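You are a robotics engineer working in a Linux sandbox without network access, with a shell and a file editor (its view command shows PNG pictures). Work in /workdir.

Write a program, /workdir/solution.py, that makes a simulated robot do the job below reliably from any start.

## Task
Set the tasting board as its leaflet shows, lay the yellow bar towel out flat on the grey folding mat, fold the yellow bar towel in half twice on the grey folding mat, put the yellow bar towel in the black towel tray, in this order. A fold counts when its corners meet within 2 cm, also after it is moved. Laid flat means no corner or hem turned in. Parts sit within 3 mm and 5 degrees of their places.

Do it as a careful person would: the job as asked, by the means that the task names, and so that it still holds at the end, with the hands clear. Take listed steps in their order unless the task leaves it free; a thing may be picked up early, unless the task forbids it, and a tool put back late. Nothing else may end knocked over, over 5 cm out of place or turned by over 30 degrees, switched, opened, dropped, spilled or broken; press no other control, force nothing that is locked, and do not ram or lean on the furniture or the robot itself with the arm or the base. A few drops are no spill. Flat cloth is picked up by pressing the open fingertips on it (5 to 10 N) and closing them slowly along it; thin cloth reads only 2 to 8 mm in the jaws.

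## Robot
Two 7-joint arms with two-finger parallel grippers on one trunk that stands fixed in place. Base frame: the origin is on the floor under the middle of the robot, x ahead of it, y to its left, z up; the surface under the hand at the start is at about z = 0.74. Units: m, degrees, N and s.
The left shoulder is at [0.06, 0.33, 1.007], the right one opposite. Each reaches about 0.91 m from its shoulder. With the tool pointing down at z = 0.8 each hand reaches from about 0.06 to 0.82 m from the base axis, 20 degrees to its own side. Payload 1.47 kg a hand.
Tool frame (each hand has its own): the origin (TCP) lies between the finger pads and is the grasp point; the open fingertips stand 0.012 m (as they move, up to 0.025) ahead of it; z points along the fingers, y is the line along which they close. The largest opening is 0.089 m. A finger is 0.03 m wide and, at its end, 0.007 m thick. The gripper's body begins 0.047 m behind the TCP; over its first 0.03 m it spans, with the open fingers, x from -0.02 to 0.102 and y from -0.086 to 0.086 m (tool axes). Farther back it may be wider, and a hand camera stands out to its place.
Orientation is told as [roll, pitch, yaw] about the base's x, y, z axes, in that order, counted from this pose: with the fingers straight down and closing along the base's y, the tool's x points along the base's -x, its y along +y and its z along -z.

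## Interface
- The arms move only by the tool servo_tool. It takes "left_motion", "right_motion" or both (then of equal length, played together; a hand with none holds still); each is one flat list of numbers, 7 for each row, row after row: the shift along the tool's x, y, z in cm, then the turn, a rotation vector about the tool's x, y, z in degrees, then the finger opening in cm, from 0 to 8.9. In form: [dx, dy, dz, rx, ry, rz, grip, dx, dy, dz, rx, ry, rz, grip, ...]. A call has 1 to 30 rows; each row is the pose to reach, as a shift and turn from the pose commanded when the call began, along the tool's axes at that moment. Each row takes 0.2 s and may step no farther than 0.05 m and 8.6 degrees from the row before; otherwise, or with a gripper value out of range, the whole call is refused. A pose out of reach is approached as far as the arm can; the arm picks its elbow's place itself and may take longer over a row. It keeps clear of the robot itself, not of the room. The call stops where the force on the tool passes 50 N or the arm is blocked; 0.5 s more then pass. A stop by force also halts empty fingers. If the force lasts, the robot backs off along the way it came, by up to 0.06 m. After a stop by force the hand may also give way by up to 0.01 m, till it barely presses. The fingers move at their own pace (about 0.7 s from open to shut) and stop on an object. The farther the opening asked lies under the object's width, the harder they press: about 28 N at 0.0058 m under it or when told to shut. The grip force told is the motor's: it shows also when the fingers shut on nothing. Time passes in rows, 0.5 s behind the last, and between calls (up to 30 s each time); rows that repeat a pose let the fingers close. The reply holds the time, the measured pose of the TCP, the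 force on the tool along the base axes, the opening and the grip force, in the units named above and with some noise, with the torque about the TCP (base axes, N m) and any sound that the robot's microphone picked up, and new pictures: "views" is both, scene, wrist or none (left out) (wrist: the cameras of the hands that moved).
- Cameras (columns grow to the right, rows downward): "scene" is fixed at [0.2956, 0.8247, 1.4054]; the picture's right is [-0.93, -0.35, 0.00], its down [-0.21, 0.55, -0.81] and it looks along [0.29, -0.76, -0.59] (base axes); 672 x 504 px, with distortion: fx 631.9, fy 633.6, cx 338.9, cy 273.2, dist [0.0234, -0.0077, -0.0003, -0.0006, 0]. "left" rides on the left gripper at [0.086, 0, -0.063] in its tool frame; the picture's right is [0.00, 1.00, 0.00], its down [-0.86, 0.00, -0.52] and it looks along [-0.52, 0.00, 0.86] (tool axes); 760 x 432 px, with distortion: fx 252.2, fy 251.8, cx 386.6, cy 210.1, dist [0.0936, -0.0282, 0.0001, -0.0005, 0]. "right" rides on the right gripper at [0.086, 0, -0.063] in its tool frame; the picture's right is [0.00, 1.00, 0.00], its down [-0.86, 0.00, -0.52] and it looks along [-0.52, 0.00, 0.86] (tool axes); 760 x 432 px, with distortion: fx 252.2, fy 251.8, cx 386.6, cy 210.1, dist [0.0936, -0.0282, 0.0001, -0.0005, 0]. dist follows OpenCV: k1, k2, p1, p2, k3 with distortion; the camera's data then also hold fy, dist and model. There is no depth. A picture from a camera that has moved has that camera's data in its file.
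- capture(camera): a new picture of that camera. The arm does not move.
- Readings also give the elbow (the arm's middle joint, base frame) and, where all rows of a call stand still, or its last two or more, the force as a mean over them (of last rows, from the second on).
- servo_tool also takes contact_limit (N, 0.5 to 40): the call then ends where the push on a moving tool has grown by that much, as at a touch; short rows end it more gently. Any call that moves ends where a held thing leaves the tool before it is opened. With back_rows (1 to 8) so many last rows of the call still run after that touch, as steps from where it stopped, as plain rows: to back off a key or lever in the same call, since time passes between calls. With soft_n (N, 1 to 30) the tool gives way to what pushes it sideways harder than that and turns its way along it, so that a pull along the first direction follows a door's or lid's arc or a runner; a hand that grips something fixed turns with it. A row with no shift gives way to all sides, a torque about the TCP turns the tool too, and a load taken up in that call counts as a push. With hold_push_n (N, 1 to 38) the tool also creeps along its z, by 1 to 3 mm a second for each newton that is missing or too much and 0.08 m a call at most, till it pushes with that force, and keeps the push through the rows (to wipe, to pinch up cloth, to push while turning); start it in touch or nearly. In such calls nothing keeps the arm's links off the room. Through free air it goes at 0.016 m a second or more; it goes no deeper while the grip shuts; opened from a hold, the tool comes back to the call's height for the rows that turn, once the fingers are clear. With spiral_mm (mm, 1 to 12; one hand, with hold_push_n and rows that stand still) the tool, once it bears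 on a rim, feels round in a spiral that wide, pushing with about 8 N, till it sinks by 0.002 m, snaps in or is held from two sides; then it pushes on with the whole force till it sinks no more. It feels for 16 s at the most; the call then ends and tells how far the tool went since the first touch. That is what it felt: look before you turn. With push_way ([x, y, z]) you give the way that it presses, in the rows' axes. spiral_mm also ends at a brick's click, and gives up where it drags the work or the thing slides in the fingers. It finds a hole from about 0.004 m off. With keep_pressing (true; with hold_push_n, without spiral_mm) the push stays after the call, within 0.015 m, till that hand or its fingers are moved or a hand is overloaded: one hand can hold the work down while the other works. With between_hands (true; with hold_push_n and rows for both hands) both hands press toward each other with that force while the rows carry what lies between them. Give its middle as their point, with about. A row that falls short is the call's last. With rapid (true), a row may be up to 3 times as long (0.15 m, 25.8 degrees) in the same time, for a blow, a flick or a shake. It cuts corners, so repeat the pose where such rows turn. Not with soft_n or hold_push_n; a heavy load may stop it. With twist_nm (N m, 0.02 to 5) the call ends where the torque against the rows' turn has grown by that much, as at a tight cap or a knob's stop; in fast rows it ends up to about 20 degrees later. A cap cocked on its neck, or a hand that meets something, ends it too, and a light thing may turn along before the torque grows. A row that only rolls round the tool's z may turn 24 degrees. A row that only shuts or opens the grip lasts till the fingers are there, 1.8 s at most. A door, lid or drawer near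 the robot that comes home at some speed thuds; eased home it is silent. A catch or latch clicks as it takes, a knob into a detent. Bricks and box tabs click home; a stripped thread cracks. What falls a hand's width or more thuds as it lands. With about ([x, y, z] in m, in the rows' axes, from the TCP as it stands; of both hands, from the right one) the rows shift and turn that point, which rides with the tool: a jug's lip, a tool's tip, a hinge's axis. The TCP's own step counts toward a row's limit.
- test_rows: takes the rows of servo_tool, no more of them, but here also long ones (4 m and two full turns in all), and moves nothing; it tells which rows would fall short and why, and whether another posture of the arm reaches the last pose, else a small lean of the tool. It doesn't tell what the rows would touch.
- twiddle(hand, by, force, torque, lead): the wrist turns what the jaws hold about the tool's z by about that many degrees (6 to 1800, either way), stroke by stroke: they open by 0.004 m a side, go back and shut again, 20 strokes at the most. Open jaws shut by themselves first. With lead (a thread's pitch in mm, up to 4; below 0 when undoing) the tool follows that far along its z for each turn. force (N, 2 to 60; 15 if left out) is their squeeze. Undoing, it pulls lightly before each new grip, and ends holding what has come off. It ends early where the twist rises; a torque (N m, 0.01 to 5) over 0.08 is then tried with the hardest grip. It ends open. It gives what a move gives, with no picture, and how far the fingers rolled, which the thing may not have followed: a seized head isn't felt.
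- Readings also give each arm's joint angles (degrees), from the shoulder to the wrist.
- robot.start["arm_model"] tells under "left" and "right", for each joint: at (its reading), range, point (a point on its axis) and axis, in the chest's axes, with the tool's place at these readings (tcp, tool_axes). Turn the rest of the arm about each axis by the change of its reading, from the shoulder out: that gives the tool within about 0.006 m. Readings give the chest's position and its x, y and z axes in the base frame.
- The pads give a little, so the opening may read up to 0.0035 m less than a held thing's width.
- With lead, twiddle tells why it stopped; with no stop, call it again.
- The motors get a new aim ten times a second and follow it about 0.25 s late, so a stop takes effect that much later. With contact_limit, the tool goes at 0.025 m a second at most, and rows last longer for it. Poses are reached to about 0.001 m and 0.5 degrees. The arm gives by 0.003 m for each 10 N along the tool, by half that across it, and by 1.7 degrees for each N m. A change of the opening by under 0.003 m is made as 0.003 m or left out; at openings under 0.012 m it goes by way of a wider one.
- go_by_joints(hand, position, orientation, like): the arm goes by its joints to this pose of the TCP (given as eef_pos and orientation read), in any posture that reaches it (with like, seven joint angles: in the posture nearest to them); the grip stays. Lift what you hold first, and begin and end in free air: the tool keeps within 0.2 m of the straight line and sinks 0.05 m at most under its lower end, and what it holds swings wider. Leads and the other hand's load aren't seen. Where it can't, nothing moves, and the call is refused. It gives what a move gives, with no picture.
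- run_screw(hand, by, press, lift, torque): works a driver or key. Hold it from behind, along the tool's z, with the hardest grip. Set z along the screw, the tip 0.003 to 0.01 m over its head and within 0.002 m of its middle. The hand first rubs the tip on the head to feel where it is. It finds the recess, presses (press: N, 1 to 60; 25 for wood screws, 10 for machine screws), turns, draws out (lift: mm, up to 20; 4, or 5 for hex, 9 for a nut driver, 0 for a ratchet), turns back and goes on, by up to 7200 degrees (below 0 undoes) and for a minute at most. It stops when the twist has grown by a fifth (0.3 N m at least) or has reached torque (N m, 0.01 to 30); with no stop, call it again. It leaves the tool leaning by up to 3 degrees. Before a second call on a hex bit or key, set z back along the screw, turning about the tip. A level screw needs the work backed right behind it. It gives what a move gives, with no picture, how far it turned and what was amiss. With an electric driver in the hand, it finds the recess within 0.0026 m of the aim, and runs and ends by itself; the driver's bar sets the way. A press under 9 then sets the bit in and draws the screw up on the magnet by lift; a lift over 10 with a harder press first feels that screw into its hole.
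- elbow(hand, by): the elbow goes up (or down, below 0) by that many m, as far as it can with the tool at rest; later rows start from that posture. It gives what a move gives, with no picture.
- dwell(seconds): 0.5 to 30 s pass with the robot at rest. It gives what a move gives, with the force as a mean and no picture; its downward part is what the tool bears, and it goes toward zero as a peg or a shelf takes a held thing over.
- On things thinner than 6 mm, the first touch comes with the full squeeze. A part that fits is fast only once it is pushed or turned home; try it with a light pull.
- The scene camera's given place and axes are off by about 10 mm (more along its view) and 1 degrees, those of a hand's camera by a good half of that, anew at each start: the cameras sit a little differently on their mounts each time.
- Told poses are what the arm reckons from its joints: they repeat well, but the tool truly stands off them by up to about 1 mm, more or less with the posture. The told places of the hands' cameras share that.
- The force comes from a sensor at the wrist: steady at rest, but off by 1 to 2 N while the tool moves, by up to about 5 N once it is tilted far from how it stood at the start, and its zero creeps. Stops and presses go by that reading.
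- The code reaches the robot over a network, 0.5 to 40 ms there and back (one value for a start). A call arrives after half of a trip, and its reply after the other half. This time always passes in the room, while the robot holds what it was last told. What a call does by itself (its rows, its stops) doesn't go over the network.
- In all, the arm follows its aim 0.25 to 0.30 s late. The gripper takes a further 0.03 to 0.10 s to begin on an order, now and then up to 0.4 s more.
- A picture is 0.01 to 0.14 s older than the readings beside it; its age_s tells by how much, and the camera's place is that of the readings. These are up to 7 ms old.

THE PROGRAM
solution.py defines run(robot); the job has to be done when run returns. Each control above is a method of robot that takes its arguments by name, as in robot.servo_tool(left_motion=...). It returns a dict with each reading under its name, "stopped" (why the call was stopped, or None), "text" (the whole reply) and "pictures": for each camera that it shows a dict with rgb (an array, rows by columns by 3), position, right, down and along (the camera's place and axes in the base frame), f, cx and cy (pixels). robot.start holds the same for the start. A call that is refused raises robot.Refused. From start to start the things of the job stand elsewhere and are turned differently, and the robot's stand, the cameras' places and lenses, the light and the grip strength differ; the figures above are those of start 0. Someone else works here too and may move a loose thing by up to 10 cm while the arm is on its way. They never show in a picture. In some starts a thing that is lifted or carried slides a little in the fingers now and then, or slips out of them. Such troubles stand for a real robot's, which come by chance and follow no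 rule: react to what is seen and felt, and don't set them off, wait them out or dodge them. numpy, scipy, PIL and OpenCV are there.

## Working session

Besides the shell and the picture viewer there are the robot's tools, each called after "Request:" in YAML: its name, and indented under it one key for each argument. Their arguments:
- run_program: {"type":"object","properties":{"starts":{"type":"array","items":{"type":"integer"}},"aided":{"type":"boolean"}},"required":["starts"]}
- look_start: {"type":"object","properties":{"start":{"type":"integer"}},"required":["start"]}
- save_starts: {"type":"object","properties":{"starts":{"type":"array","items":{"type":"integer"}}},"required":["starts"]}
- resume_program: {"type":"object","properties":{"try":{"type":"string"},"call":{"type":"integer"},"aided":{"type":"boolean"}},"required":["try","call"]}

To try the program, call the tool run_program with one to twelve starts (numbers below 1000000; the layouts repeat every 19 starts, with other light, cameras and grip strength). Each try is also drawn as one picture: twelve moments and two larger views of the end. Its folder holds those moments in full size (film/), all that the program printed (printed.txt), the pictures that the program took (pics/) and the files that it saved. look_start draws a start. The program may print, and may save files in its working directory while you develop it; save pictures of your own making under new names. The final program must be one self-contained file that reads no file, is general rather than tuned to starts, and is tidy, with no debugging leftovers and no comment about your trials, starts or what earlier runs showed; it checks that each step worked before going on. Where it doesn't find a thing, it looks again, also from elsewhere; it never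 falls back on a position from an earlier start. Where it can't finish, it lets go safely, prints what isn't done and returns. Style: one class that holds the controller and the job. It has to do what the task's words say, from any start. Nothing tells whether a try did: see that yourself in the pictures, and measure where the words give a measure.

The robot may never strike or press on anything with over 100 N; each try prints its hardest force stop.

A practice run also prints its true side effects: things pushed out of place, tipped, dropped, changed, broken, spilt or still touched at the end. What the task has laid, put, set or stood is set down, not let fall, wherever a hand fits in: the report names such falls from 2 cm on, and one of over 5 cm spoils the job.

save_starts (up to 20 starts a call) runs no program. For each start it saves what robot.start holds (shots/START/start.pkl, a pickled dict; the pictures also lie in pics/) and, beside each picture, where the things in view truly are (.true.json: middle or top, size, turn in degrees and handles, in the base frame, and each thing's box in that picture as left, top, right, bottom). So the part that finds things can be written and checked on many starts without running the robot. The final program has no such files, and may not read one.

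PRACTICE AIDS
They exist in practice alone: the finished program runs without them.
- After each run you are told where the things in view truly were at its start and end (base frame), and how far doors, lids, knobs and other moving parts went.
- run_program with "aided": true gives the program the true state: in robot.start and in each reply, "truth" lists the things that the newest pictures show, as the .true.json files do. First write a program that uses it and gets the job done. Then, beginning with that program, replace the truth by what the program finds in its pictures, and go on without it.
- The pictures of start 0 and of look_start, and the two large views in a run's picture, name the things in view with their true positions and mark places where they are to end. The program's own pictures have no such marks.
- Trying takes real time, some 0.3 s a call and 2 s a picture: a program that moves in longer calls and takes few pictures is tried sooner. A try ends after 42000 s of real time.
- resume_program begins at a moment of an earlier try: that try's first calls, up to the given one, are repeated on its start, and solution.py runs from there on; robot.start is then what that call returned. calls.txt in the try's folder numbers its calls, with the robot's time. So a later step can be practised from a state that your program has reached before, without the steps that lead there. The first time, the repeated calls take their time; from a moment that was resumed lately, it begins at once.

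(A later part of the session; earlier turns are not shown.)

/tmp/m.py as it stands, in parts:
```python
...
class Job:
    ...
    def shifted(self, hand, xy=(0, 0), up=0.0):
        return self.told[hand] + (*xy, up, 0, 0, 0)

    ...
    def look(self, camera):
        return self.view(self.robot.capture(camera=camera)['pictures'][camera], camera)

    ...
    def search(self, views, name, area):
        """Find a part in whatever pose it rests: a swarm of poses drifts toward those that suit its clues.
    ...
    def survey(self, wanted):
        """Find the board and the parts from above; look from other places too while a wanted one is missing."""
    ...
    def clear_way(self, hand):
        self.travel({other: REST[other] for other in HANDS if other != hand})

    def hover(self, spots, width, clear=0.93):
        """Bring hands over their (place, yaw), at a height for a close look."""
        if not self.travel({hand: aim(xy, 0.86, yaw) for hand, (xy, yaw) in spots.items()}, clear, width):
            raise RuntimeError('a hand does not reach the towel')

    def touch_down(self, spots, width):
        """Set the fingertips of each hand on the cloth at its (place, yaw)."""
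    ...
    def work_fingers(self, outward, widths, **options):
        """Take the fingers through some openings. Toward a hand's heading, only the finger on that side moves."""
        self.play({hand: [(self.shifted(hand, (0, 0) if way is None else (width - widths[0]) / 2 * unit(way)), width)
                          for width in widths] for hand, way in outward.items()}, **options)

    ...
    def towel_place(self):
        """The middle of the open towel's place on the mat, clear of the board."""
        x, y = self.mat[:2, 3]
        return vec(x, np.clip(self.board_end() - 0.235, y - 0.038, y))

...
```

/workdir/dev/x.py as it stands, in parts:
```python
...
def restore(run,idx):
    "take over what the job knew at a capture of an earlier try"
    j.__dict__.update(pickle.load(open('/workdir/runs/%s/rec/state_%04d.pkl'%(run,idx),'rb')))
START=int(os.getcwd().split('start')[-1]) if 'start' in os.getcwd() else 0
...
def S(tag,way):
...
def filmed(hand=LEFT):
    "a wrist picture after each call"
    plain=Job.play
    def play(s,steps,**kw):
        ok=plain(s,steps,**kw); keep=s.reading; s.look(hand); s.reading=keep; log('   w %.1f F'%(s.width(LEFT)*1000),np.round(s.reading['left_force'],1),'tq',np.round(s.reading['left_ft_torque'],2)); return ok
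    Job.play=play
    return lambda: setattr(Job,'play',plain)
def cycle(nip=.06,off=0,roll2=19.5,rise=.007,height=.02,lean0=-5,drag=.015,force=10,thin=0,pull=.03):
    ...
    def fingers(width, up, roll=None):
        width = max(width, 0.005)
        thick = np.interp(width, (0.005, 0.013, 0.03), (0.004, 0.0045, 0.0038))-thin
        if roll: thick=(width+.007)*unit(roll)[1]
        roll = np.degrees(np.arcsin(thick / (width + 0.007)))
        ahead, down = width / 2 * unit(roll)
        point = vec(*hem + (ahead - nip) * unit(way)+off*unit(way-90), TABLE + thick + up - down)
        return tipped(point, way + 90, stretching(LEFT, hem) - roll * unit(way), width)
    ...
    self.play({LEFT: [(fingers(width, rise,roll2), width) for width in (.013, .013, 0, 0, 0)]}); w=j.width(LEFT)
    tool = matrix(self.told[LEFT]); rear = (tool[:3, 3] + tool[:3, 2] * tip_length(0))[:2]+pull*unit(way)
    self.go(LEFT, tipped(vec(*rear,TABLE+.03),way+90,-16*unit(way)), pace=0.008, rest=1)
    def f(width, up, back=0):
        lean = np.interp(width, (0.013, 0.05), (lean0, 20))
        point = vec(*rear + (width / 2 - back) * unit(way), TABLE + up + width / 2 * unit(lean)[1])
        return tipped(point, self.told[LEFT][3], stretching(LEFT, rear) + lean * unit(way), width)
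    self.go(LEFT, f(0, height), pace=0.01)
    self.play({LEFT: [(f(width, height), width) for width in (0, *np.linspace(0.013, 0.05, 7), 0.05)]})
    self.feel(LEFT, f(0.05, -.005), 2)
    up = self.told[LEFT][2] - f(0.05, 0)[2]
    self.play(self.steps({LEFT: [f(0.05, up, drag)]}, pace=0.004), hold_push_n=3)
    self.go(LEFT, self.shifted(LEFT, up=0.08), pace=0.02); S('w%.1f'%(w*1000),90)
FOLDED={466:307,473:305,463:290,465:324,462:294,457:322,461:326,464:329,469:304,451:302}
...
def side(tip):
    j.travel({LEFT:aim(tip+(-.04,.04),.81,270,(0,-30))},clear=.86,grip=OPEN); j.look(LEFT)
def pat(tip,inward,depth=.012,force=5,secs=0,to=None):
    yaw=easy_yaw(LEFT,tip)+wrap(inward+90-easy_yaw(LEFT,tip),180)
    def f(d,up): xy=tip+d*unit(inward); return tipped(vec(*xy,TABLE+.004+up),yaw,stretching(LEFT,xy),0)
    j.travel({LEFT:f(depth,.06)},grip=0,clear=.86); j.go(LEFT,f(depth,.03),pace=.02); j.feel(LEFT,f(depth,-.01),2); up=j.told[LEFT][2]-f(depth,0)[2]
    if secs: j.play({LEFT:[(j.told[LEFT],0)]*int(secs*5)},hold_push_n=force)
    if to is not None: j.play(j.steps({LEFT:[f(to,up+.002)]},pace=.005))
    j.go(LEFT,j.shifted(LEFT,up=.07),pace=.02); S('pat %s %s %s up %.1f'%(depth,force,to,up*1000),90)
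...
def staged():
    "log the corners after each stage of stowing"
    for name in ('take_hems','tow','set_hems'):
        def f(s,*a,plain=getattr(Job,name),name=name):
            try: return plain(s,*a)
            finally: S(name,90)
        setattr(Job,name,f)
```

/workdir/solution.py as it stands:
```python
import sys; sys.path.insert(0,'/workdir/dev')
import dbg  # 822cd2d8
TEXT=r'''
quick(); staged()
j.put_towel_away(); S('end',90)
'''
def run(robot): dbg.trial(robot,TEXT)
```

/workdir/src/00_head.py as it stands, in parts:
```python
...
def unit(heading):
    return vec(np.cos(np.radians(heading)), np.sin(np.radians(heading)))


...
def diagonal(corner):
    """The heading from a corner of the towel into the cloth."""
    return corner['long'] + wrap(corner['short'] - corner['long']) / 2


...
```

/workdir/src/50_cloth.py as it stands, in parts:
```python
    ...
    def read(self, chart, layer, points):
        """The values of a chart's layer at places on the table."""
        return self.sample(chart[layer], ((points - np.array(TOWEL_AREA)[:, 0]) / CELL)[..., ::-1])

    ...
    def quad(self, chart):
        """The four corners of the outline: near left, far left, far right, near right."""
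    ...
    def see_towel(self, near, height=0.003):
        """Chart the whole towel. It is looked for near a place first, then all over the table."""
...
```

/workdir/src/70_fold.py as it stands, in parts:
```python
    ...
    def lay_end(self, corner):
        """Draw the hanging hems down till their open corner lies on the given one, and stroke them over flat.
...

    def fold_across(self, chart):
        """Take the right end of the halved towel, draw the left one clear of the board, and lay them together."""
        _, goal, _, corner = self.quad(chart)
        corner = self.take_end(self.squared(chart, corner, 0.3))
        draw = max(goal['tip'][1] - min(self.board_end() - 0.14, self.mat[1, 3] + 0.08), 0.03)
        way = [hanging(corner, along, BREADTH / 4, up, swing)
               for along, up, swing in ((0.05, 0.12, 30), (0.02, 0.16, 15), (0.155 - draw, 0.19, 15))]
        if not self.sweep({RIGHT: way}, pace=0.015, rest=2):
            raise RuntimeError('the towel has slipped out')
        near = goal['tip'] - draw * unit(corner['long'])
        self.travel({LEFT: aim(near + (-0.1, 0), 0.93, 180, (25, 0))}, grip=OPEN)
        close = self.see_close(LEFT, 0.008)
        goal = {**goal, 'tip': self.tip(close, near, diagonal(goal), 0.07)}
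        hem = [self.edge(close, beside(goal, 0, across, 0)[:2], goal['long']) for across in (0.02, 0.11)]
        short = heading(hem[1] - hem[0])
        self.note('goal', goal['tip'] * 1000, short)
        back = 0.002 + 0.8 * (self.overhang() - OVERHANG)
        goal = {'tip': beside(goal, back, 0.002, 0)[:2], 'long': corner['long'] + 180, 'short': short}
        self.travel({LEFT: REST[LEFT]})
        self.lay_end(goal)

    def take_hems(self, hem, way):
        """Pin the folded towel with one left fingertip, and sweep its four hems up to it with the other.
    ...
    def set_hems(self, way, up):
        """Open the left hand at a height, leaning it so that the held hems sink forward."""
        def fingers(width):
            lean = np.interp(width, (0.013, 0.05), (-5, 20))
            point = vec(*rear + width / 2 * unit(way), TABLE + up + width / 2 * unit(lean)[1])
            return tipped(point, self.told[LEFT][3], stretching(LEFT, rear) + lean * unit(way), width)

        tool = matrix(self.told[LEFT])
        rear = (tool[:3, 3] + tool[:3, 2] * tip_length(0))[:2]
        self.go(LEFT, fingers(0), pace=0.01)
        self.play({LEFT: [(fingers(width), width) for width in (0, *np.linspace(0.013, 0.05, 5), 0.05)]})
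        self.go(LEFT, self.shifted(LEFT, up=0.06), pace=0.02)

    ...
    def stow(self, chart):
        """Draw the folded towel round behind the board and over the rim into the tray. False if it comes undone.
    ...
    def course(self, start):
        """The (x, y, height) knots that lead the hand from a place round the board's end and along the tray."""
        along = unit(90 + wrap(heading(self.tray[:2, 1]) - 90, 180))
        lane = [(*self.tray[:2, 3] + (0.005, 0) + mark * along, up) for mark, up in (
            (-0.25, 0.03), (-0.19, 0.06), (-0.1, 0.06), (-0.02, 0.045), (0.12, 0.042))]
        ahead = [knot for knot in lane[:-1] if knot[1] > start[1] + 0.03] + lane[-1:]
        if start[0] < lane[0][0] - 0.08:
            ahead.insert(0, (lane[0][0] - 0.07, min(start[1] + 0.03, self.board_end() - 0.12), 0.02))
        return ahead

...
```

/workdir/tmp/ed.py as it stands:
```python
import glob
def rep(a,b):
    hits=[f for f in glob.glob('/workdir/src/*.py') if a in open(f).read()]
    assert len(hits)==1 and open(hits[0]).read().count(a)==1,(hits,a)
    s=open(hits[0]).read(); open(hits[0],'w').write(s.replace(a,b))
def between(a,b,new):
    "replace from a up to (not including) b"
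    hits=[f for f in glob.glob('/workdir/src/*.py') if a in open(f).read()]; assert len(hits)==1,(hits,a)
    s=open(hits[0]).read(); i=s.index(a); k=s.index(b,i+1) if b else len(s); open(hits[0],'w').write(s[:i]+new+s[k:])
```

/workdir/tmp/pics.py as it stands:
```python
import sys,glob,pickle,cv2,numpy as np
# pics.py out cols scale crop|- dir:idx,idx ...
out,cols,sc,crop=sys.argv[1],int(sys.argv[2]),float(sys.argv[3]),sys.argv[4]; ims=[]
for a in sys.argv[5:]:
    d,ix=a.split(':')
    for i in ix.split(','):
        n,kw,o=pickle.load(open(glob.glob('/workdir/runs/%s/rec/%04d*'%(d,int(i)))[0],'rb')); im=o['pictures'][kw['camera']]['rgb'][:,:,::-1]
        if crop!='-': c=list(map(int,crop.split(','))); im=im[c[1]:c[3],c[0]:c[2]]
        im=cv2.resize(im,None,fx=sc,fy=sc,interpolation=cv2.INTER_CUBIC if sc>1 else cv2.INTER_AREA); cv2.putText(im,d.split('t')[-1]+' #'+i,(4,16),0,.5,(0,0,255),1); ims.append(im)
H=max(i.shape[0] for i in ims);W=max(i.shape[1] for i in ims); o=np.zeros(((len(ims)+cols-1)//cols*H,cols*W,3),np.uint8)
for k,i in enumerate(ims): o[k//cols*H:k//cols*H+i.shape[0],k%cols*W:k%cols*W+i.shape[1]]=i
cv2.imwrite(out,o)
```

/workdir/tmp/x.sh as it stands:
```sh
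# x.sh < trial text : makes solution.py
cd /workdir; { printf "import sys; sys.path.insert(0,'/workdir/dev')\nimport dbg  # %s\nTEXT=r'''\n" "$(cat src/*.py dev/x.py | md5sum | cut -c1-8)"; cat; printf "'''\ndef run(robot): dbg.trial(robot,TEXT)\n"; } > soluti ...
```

View /workdir/tmp/a.png

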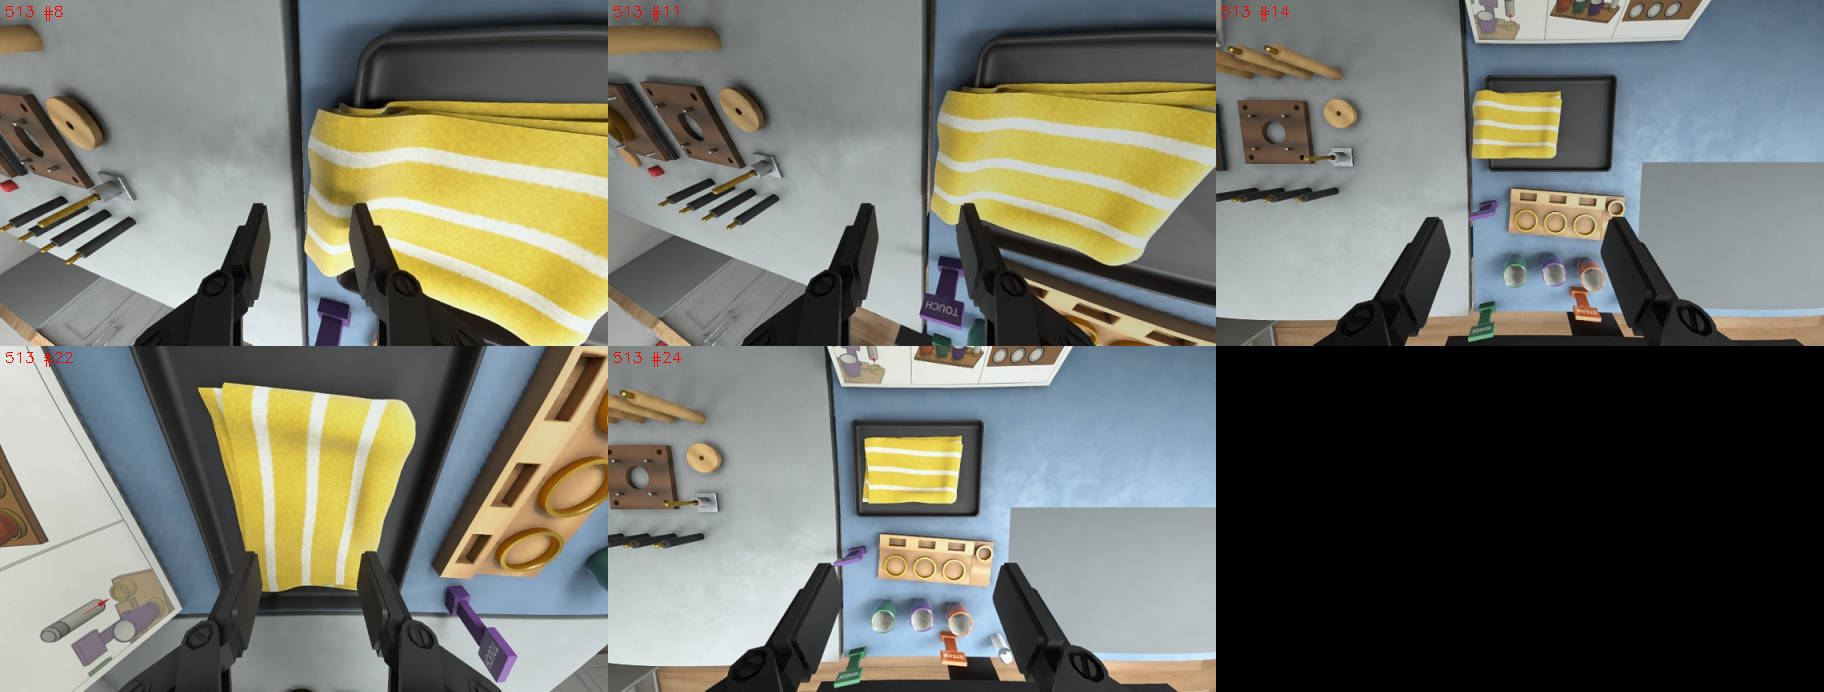

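```bash
cd /workdir; rm tmp/a.png; python tmp/pics.py tmp/a.png 3 2.0 220,60,520,260 183_start538:190,192,202 183_start539:181,184,194 2>&1 | tail -2
```

```text
(no output)
```

View /workdir/tmp/a.png

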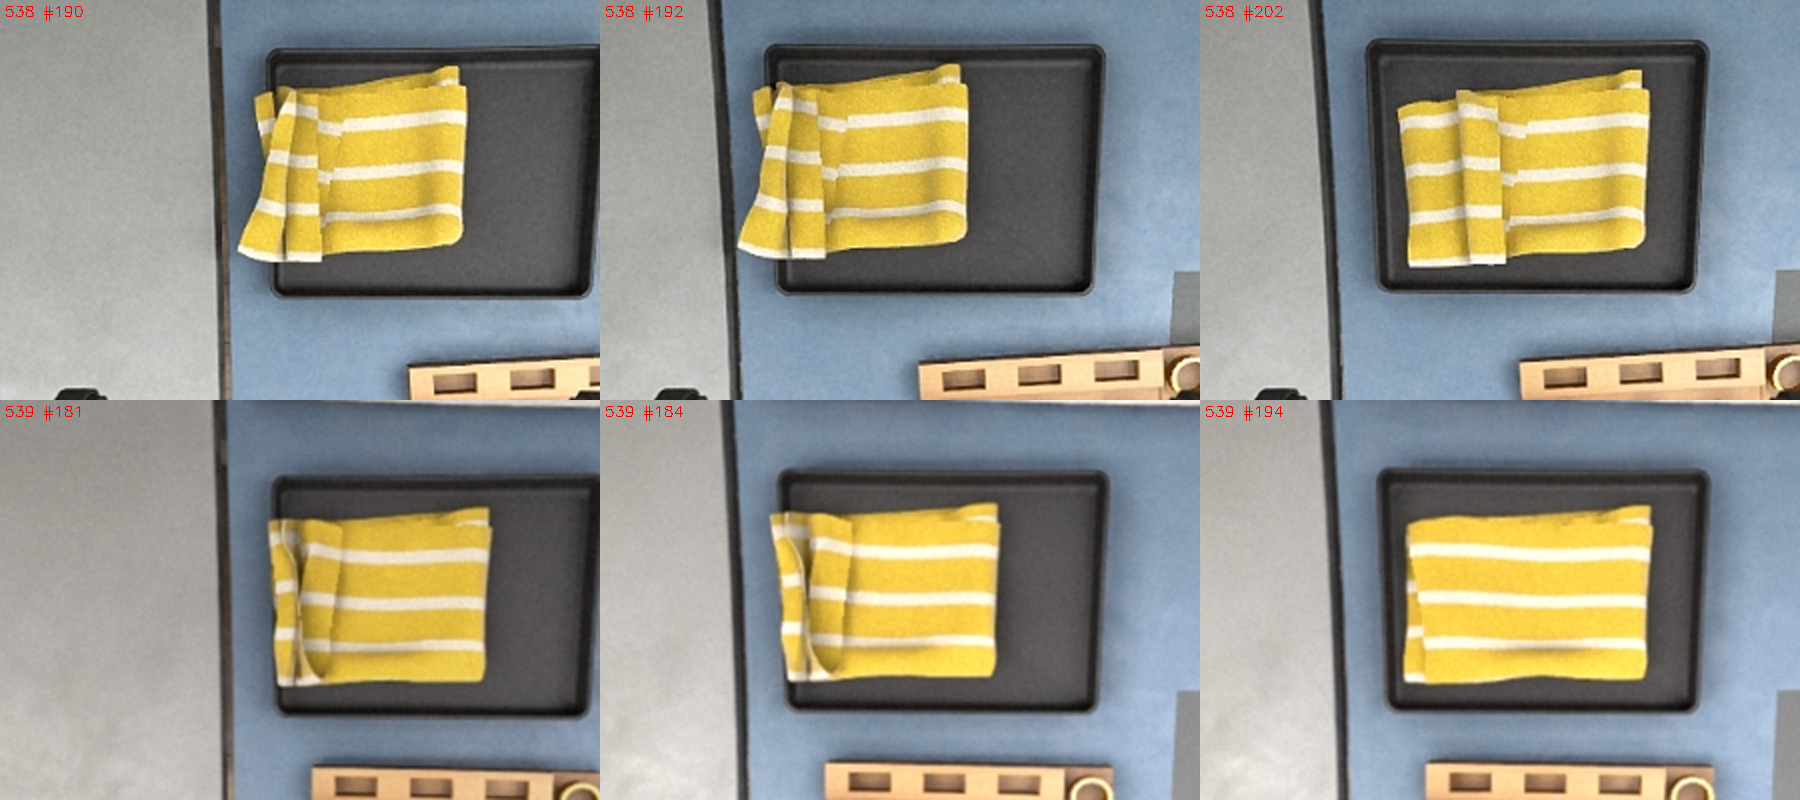

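```bash
cd /workdir/tmp && python - <<'E'
from ed import *
rep('''        """Open the left hand at a height, leaning it so that the held hems sink forward."""''','''        """Open the left hand at a height, and stroke the held hems over forward with its rear fingertip."""''')
rep('''0.05)]})
        self.go(LEFT, self.shifted(LEFT, up=0.06), pace=0.02)

    def tow''','''0.05)]})
        self.go(LEFT, self.shifted(LEFT, NIP * unit(way)), pace=0.008)
        self.go(LEFT, self.shifted(LEFT, up=0.06), pace=0.02)

    def tow''')
rep("(0.12, 0.042)","(0.13, 0.042)")
E
cd ..; sh tmp/x.sh <<'E'
restore('183_start538',180)
Job.set_board=lambda s:s.survey([])
staged(); way=91.5; hem=vec(.426,-.107)
way=j.tow(way,j.course(hem-NIP*unit(way))); j.look(LEFT)
stop=filmed(); j.set_hems(way,.042); stop()
log(j.stow(j.see_towel(j.tray[:2,3]+(0,.05),.012))); S('end',90)
E
```

```text
(no output)
```

Request:
resume_program:
  try: "183_start538"
  call: 180
  aided: true

```text
start 538: the program ran to its end; ended at 461 s after 29 calls; force stops 0; side effects: none; picture: runs/184_start538/film.png
truly, at the start (base frame, m): tasting board middle [0.515, 0.138, 0.752], turned -86.0 degrees; orange tasting cup middle [0.405, 0.16, 0.766], turned 90.0 degrees; orange name sign middle [0.317, 0.201, 0.78], turned 88.0 degrees; green tasting cup middle [0.399, 0.271, 0.766], turned 36.0 degrees; green name sign middle [0.315, 0.119, 0.78], turned -28.0 degrees; purple tasting cup middle [0.337, 0.366, 0.766], turned 32.0 degrees; purple name sign middle [0.382, 0.072, 0.78], turned 135.0 degrees; cocoa shaker middle [0.328, 0.055, 0.769], turned 174.0 degrees; yellow bar towel middle [0.711, -0.095, 0.744], its own corners [[0.67, 0.093, 0.741], [0.736, -0.049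, 0.743], [0.727, -0.177, 0.743], [0.666, 0.026, 0.742]], 44% lying open; grey folding mat top [0.47, -0.2, 0.74], turned 90.0 degrees; black towel tray inside top [0.72, 0.255, 0.744], turned 90.0 degrees; black towel tray middle [0.72, 0.255, 0.752], turned -90.0 degrees
truly, at the end (base frame, m): tasting board middle [0.515, 0.138, 0.752], turned -86.0 degrees; orange tasting cup middle [0.405, 0.16, 0.766], turned 90.0 degrees; orange name sign middle [0.317, 0.201, 0.78], turned 88.0 degrees; green tasting cup middle [0.399, 0.271, 0.766], turned 36.0 degrees; green name sign middle [0.315, 0.119, 0.78], turned -28.0 degrees; purple tasting cup middle [0.337, 0.366, 0.766], turned 32.0 degrees; purple name sign middle [0.382, 0.072, 0.78], turned 135.0 degrees; cocoa shaker middle [0.328, 0.055, 0.769], turned 174.0 degrees; yellow bar towel middle [0.717, 0.265, 0.749], its own corners [[0.771, 0.371, 0.754], [0.772, 0.364, 0.755], [0.768, 0.371, 0.748], [0.773, 0.361, 0.745]], 27% lying open; grey folding mat top [0.47, -0.2, 0.74], turned 90.0 degrees; black towel tray inside top [0.72, 0.255, 0.744], turned 90.0 degrees; black towel tray middle [0.72, 0.255, 0.752], turned -90.0 degrees; orange t-shirt middle [0.46, -0.605, 0.749], its own corners (two of the hem, then the upper outer ends) [[0.488, -0.589, 0.748], [0.566, -0.511, 0.755], [0.54, -0.829, 0.741], [0.561, -0.538, 0.748]], the middle of its top edge [0.584, -0.574, 0.742], 46% lying open
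```

```bash
cd /workdir; cut -c1-190 runs/184*/log.txt; rm -f tmp/a.png; python tmp/pics.py tmp/a.png 3 0.8 - 184_start538:$(grep " look " runs/184*/log.txt | awk '{print substr($1,2)}' | sed -n '1p;3,6p;$p' | paste -sd,)
```

```text
  t427 towed 89.462 6.0
#4 S tow [775 392 802] al [-19   4  13   4] lat [ 1 -4  4 -1] z [87 72 53 37] max 55 w 6.0 54.4 F [-0.2 -0.7 -0.7] tray [0.72, 0.255]
#5 look left [[774,373,827],[779,396,812],[771,405,793],[776,396,777]] top 827 open 0.22 d 27 19 55 22 46 35
#7 look left [[773,363,825],[779,390,815],[771,402,797],[776,397,781]] top 825 open 0.21 d 29 17 55 23 48 34
   w 6.0 F [-0.1 -0.1 -0.4] tq [-0.03 -0.02 -0.05]
#9 look left [[784,429,750],[784,424,754],[780,412,741],[781,391,744]] top 777 open 0.24 d 6 21 38 18 19 34
   w 49.9 F [0.1 0.4 1. ] tq [-0.09  0.02 -0.02]
#11 look left [[784,429,750],[784,424,754],[780,412,741],[781,391,744]] top 777 open 0.24 d 6 21 38 18 19 34
   w 49.9 F [-0.2  0.1  0.6] tq [-0.04 -0.01 -0.02]
#13 look left [[784,429,750],[784,424,754],[780,412,741],[781,391,744]] top 777 open 0.24 d 6 21 38 18 19 34
   w 49.9 F [-0.1  0.4  0.7] tq [-0.07  0.   -0.02]
#14 S set_hems [782 414 747] al [ 15  10  -2 -23] lat [-2 -2  2  1] z [10 14  1  4] max 38 w 49.9 54.4 F [-0.1  0.4  0.7] tray [0.72, 0.255]
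#16 look left [[784,429,750],[784,424,754],[780,412,741],[781,391,744]] top 777 open 0.24 d 6 21 38 18 19 34
  t438 in tray size [146.981 197.322] 263.52
#18 look left [[784,429,750],[784,424,754],[780,412,741],[781,391,744]] top 777 open 0.24 d 6 21 38 18 19 34
#26 look left [[771,371,754],[772,364,755],[768,371,748],[773,361,745]] top 777 open 0.27 d 7 11 13 10 6 10
  t459 in tray size [145.459 218.049] 289.64
#28 look left [[771,371,754],[772,364,755],[768,371,748],[773,361,745]] top 777 open 0.27 d 7 11 13 10 6 10
True
#29 S end [771 367 750] al [ 4 -3  4 -6] lat [ 0 -1  3 -2] z [14 15  8  5] max 13 w 88.8 88.3 F [-0.3  0.2 -0.4] tray [0.72, 0.255]
```

View /workdir/tmp/a.png

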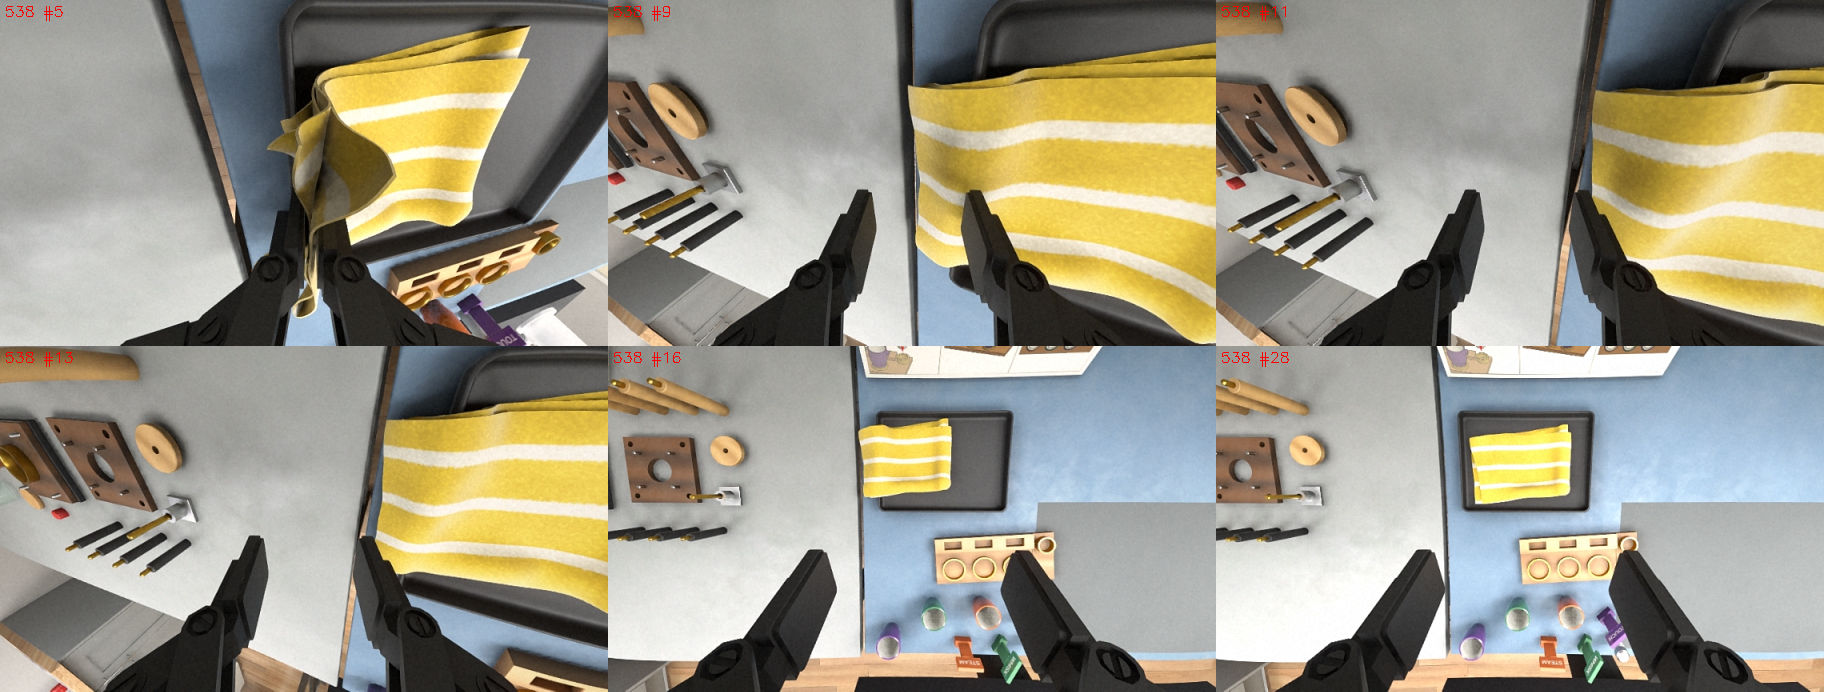

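```bash
cd /workdir/tmp && python - <<'E'
from ed import *
rep("self.shifted(LEFT, NIP * unit(way)), pace=0.008)","self.shifted(LEFT, 0.03 * unit(way)), pace=0.008)")
rep("(0.13, 0.042)","(0.133, 0.042)")
E
cd ..; sed -n '/flat?/,$p' runs/183_start532/log.txt | tail -42 | head -28 | cut -c1-170; ls runs/183_start532/pics | tail -12; cat tmp/st3.py | head -30
```

```text
#98 look right [[337,-460,745],[595,-452,751],[609,-54,743],[351,-56,741]] top 752 open 1.0 d 258 258 404 398 488 465
  t203 flat? blunt [21.828  0.759  7.689  2.758] misfit [ -5.479 -11.05    0.925 -14.947  19.398]
#115 look right [[326,-443,741],[591,-438,750],[593,-32,743],[331,-36,748]] top 750 open 1.0 d 265 262 407 406 490 478
#117 look right [[326,-443,741],[591,-438,750],[593,-32,743],[331,-36,748]] top 750 open 1.0 d 265 262 407 406 490 478
  t252 flat? blunt [8.527 0.042 2.728 1.314] misfit [-6.148 -0.667  1.336 -2.134 12.766]
#126 look right [[326,-443,741],[591,-438,750],[593,-32,743],[323,-30,745]] top 750 open 1.0 d 265 270 413 406 490 488
#128 look right [[326,-443,741],[591,-438,750],[593,-32,743],[323,-30,745]] top 750 open 1.0 d 265 270 413 406 490 488
  t278 flat? blunt [-0.101  0.041  2.728  1.314] misfit [ 2.18  -2.234  3.236  2.929  7.731]
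#130 look left [[326,-443,741],[591,-438,750],[593,-32,743],[323,-30,745]] top 750 open 1.0 d 265 270 413 406 490 488
#131 look right [[326,-443,741],[591,-438,750],[593,-32,743],[323,-30,745]] top 750 open 1.0 d 265 270 413 406 490 488
  t283 middles {'left': array([ 0.459, -0.023]), 'right': array([ 0.462, -0.437])}
  t299 gather [2.8, 2.8]
#142 look right [[485,-468,741],[488,-457,753],[484,-54,751],[487,-51,741]] top 759 open 0.52 d 16 10 417 403 414 406
  t316 FOLD [-2.717  2.147 -1.257  7.495  5.082]
#144 look left [[485,-468,741],[488,-457,753],[484,-54,751],[487,-51,741]] top 759 open 0.52 d 16 10 417 403 414 406
#147 !! ['left hand out of reach, approached as far as the arm can: row 8 (row 8: the arm is stretched; short by 0.005 m and 0.0 degrees)']
  t330 lifter 1.38 2.8
  t350 clasp 2.8
#161 look left [[480,-443,953],[482,-419,943],[485,-145,751],[488,-142,741]] top 954 open 0.37 d 26 10 368 334 360 342
  t370 goal [ 487.973 -144.147] 173.635
#163 look left [[480,-443,952],[482,-419,943],[485,-145,751],[488,-142,741]] top 954 open 0.37 d 25 10 367 334 359 342
  t373 overhang [ 7.5 25.5]
#174 look right [[486,-141,764],[481,-148,745],[487,-143,744],[489,-141,741]] top 764 open 0.26 d 20 4 23 7 20 11
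  t404 FOLD [-0.37  -1.89   6.872  6.481  1.41 ]
  t404 in tray size [145.831 216.746] 288.72
#178 look left [[486,-141,764],[481,-148,745],[487,-143,744],[489,-141,741]] top 764 open 0.26 d 20 4 23 7 20 11
#180 look left [[486,-141,764],[481,-148,745],[487,-143,744],[489,-141,741]] top 764 open 0.26 d 20 4 23 7 20 11
  t425 nip 8.4
235_scene.json
235_scene.png
238_left.json
238_left.png
240_left.json
240_left.png
249_left.json
249_left.png
251_left.json
251_left.png
252_scene.json
252_scene.png
import sys,re,glob,ast,numpy as np
# folded and stowed corner distances of a batch
def d(l):
    c=np.array(ast.literal_eval(re.search(r'\[\[.*\]\]',l).group(0)),float)
    return '%2d/%2d z%s'%(np.linalg.norm(c[:,None]-c,axis=2).max(),np.linalg.norm((c[:,None]-c)[...,:2],axis=2).max(),','.join('%d'%z for z in c[:,2]-740))
for r in sorted(glob.glob('runs/%s*'%sys.argv[1])):
    L=open(r+'/log.txt').read().split('\n'); out=[]; last=None
    for l in L:
        if ' look ' in l and '[[' in l: last=l
        if ' FOLD ' in l and last: out.append('F'+last.split()[0]+(' '+d(last) if 'open 0.2' in last or 'open 0.3' in last else ''))
        if ' hems ' in l: out.append('w%.1f'%float(l.split()[-1]))
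        if 'mishap' in l or 'PRINT' in l or 'Error' in l: out.append('!'+l.split('mishap')[-1][:45])
        if 'in tray' in l: out.append('size'+re.sub(r'\.\d+','',l.split('size')[1]).replace('  ',' '))
    print(r[5:],'|'.join(out),'END',last.split()[0] if last else '',d(last) if last else '')
```

```bash
cd /workdir; rm -f tmp/a.png; python tmp/pics.py tmp/a.png 2 1.2 - 183_start532:128,163,174,180; grep -n capture runs/183_start532/calls.txt | tail -16; ls runs/183_start532/rec | tail -3; wc -l runs/183_start532/calls.txt
```

```text
131:131 283.0 s capture
142:142 316.3 s capture
144:144 322.9 s capture
161:161 369.5 s capture
163:163 372.9 s capture
174:174 404.4 s capture
178:178 411.0 s capture
180:180 415.4 s capture
188:188 430.6 s capture
192:192 445.6 s capture
196:196 451.1 s capture
199:199 455.6 s capture
201:201 457.6 s capture
209:209 475.9 s capture
211:211 477.8 s capture
212:212 478.1 s capture
state_0209.pkl
state_0211.pkl
state_0212.pkl
212 runs/183_start532/calls.txt
```

View /workdir/tmp/a.png

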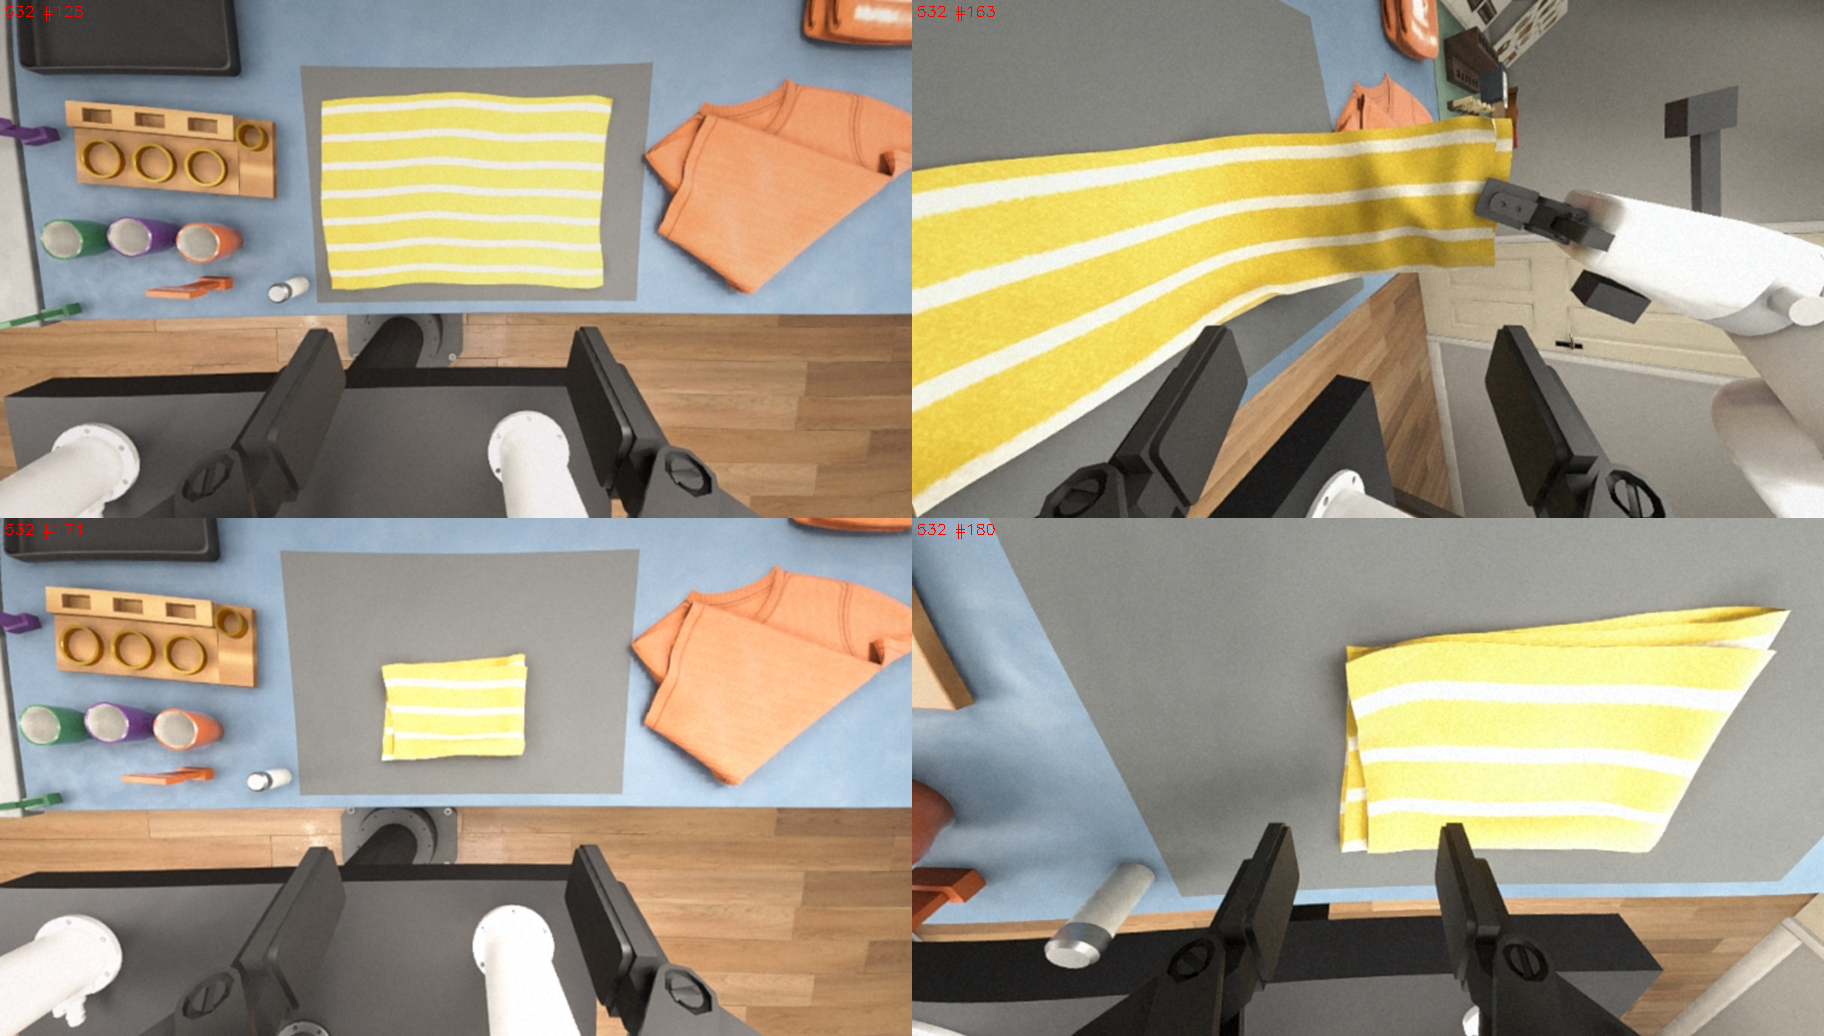

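```bash
cd /workdir; for f in $(grep -l "S pat" runs/*/log.txt); do echo $f; grep " S " $f | sed 's/w [0-9.]* [0-9.]* F.*//' | cut -c1-150; done; for p in 14 15 16 17 18; do for d in runs/$p[0-9]_*; do [ -f $d/log.txt ] && python - $d <<'E'
import sys,re,json,numpy as np
d=sys.argv[1]; L=open(d+'/log.txt').read().split('\n'); last=None; flat=None; half=None
for l in L:
    m=re.search(r'(\[\[.*\]\]) top',l)
    if m: last=np.array(json.loads(m.group(1)))
    if ' middles ' in l: flat=last
    if ' lifter ' in l: half=last
    if ' FOLD ' in l and last is not None and flat is not None and np.linalg.norm(last[0]-last[3])<60:
        print(d[5:],'L%2d'%(int(d.split('start')[1])%19),'flat z',flat[:,2]-740,'half',half[:,2]-740,'quart',last[:,2]-740,'max',int(np.linalg.norm(last[:,None]-last,axis=2).max()))
E
done; done 2>/dev/null | tail -60
```

```text
runs/120_start432/log.txt
#8 S smoothed [720 368 753] al [ 10   0   7 -17] lat [ 12   6  -2 -15] z [28 12  5  5] max 44 
#14 S patted [722 370 750] al [ 10   0   9 -19] lat [  9   6   0 -16] z [24  8  5  5] max 42 
runs/155_start468/log.txt
#3 S before [679 396 756] al [  6   2   3 -10] lat [ 1  8 -1 -7] z [23 23 12  5] max 26 
#11 S pat 0.015 5 None up 4.8 [682 398 747] al [  4   6   1 -12] lat [ 2  7 -1 -7] z [9 9 5 5] max 23 
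#19 S pat 0.015 15 None up 4.9 [683 399 747] al [  4   6   1 -13] lat [ 2  7 -1 -6] z [9 9 5 5] max 23 
#27 S pat 0.07 2 0.005 up 3.7 [713 427 750] al [  7   7   2 -17] lat [-1  5 -2 -2] z [15 14  6  5] max 26 
runs/156_start481/log.txt
#3 S before [785 340 751] al [  7 -12   3   2] lat [-3  1 -1  3] z [21 10  7  5] max 22 
#11 S pat 0.015 5 None up 4.6 [786 340 746] al [  7 -12   3   2] lat [-5  3 -2  2] z [5 8 6 5] max 20 
#19 S pat 0.015 15 None up 4.8 [788 341 746] al [  8 -12   3   2] lat [-5  4 -2  2] z [5 8 6 5] max 22 
#27 S pat 0.07 2 0.005 up 4.1 [814 364 747] al [ 11 -13   0   1] lat [-1  3 -1 -1] z [ 7 10  7  5] max 24 
154_start474 L18 flat z [1 9 2 1] half [ 3 11  9  7] quart [8 8 3 2] max 9
154_start475 L 0 flat z [1 8 2 1] half [ 4  9 14 11] quart [10  9  4  1] max 9
154_start476 L 1 flat z [ 3 11  2  6] half [14 16 21  6] quart [16  5  3  1] max 15
154_start477 L 2 flat z [ 1 10  3 10] half [ 3 12 12  1] quart [8 5 4 1] max 7
154_start478 L 3 flat z [1 9 2 1] half [ 3 11 16 10] quart [10  6  6  1] max 11
154_start479 L 4 flat z [ 1 11  3  6] half [ 3 12 12  1] quart [10  8  6  1] max 9
154_start480 L 5 flat z [ 1 11  3  7] half [ 2 13 17  2] quart [10  7 15  1] max 20
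154_start481 L 6 flat z [1 8 2 6] half [ 3 10 11  1] quart [20  7 11  1] max 19
154_start486 L11 flat z [1 9 3 9] half [ 3 10 13  1] quart [11 11  7  1] max 11
154_start489 L14 flat z [ 1 10  1  1] half [ 2 12  7  6] quart [15  3  2  1] max 14
154_start490 L15 flat z [ 1 10  3  1] half [ 3  8 10  7] quart [14 11  7  5] max 9
165_start491 L16 flat z [ 1 11  3  9] half [ 4 14 14  1] quart [10  5  5  1] max 12
165_start492 L17 flat z [1 8 2 1] half [ 9 11 17  5] quart [12 13 11  1] max 14
165_start493 L18 flat z [1 9 3 1] half [ 3 11 11 11] quart [10  9  4  3] max 8
165_start494 L 0 flat z [ 1 10  2  1] half [ 2 12 16 10] quart [8 6 5 1] max 7
165_start495 L 1 flat z [ 1 12  2  1] half [ 3 13  8  7] quart [8 3 2 1] max 9
165_start497 L 3 flat z [ 1 10  3  1] half [ 4 11 11 11] quart [10  8  5  4] max 7
165_start498 L 4 flat z [7 8 4 7] half [ 1 12 13  1] quart [11  9 10  1] max 12
165_start499 L 5 flat z [ 1 10  2  1] half [ 2 13 10  8] quart [16  5  8  7] max 13
165_start500 L 6 flat z [1 9 3 6] half [ 4 10 10  1] quart [22 14  9  1] max 21
165_start501 L 7 flat z [1 9 1 1] half [ 7 11  9  7] quart [8 8 8 7] max 7
165_start502 L 8 flat z [1 9 2 1] half [ 4 11  8  8] quart [9 8 5 4] max 5
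173_start496 L 2 flat z [ 1 12  1 10] half [ 4 14 12  1] quart [5 4 3 1] max 7
174_start460 L 4 flat z [1 9 3 1] half [ 3 12 13 11] quart [9 6 7 6] max 11
176_start478 L 3 flat z [1 9 3 2] half [ 3 11 12  3] quart [15  5  3  1] max 15
176_start480 L 5 flat z [ 1  8  2 10] half [ 3 10 13  1] quart [10  9 12  1] max 19
176_start492 L17 flat z [3 9 4 2] half [ 3 13 11  4] quart [14  9  6  1] max 13
176_start501 L 7 flat z [1 9 1 3] half [ 3 11  7  1] quart [10  8  3  1] max 10
176_start513 L 0 flat z [1 9 1 6] half [ 4 10  8  1] quart [8 8 2 1] max 10
176_start514 L 1 flat z [1 8 2 9] half [ 4  9 13  1] quart [15 10  8  1] max 15
176_start516 L 3 flat z [ 1 10  2  1] half [ 4 12  8  7] quart [15  7  6  5] max 12
176_start517 L 4 flat z [1 9 2 2] half [ 2 11 10  2] quart [6 4 4 1] max 9
176_start518 L 5 flat z [1 8 2 2] half [ 4 10 10  1] quart [6 8 9 1] max 40
176_start519 L 6 flat z [ 1 10  4  1] half [ 2 12  9  9] quart [8 4 5 4] max 6
176_start520 L 7 flat z [ 1 10  3  9] half [ 4 12 13  1] quart [11  9 10  1] max 11
176_start521 L 8 flat z [ 1 10  3  2] half [ 3 11 12  4] quart [11  6  3  1] max 11
179_start478 L 3 flat z [ 1 10  3  8] half [ 3 12 13  1] quart [16  9  8  1] max 15
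179_start480 L 5 flat z [1 9 3 6] half [ 2 11 11  1] quart [9 5 6 1] max 10
179_start481 L 6 flat z [1 9 2 8] half [ 3 10 12  1] quart [20  7 12  1] max 19
179_start489 L14 flat z [ 1 11  3  5] half [ 3 13 17  7] quart [17  8  8  1] max 17
179_start490 L15 flat z [ 4 10  4  1] half [ 1 11  8  5] quart [9 8 4 2] max 9
179_start491 L16 flat z [1 9 2 1] half [ 2 12  7  6] quart [11  3  3  1] max 10
179_start499 L 5 flat z [ 1  9  3 10] half [ 3 11 15  1] quart [10 10  8  1] max 10
179_start500 L 6 flat z [1 8 2 2] half [ 4  9 10  2] quart [17 13  5  1] max 16
179_start513 L 0 flat z [ 1  9  1 10] half [ 4 10 10  1] quart [11  8  5  1] max 11
179_start514 L 1 flat z [1 8 2 6] half [ 1 10 12  1] quart [21 13  7  1] max 21
179_start518 L 5 flat z [1 9 2 6] half [ 2 12 12  1] quart [8 7 5 1] max 8
179_start521 L 8 flat z [1 9 3 2] half [ 4 11 11  4] quart [20 14  3  1] max 20
183_start532 L 0 flat z [ 1 10  3  5] half [ 1 13 11  1] quart [24  5  4  1] max 23
183_start533 L 1 flat z [ 1 12  2  5] half [ 6 17 14  3] quart [14  6  5  1] max 13
183_start534 L 2 flat z [1 9 2 6] half [ 3 11 12  1] quart [8 6 5 1] max 8
183_start535 L 3 flat z [1 9 2 9] half [ 3 11 14  1] quart [12 10  7  1] max 11
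183_start536 L 4 flat z [ 1 10  3  1] half [ 3 13  8  9] quart [10  5  5  4] max 6
183_start537 L 5 flat z [ 1 10  3  9] half [ 3 12 13  1] quart [13  7  6  1] max 12
183_start538 L 6 flat z [1 8 1 7] half [ 4  9 10  1] quart [10 10  3  1] max 11
183_start539 L 7 flat z [ 1 10  3  9] half [ 4 12 13  1] quart [11  9 10  1] max 11
183_start540 L 8 flat z [1 9 2 5] half [ 7 12 11  1] quart [10 11  9  1] max 15
183_start546 L14 flat z [1 9 3 1] half [ 3 12 10  7] quart [6 4 3 1] max 7
183_start547 L15 flat z [1 9 3 1] half [ 3 11 13 10] quart [13 11  5  2] max 12
183_start548 L16 flat z [2 8 3 1] half [5 9 9 6] quart [12 12  4  1] max 13
```

```bash
cd /workdir/tmp && python - <<'E'
from ed import *
rep('''    def fold_across(self, chart):''','''    def pat(self, corner):
        """Press the layers of a corner together with the shut left fingers."""
        spot = {LEFT: (corner['tip'] + 0.02 * unit(diagonal(corner)), 135)}
        self.clear_way(LEFT)
        self.hover(spot, 0)
        self.touch_down(spot, 0)
        self.work_fingers({LEFT: None}, np.zeros(6), hold_push_n=5)
        self.go(LEFT, self.shifted(LEFT, up=0.08), pace=0.02)

    def fold_across(self, chart):''')
rep('''        self.lay_end(goal)
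''','''        self.lay_end(goal)
        self.pat(goal)
''')
E
cd ..; sh tmp/x.sh <<'E'
restore(*{532:('183_start532',174),521:('179_start521',176)}[START])
Job.set_board=lambda s:s.survey([])
chart=j.see_towel(vec(FOLD_X + 0.07, j.towel_place()[1]),.01); S('before',90)
c=j.quad(chart)[1]; log(c)
j.clear_way(LEFT); side(c['tip'])
j.pat(c); S('pat',90); side(c['tip'])
j.pat({**c,'tip':c['tip']+.03*unit(diagonal(c))}); S('pat deep',90)
j.pat({**c,'tip':c['tip']-.012*unit(diagonal(c))}); S('pat tip',90); side(c['tip'])
E
```

```text
(no output)
```

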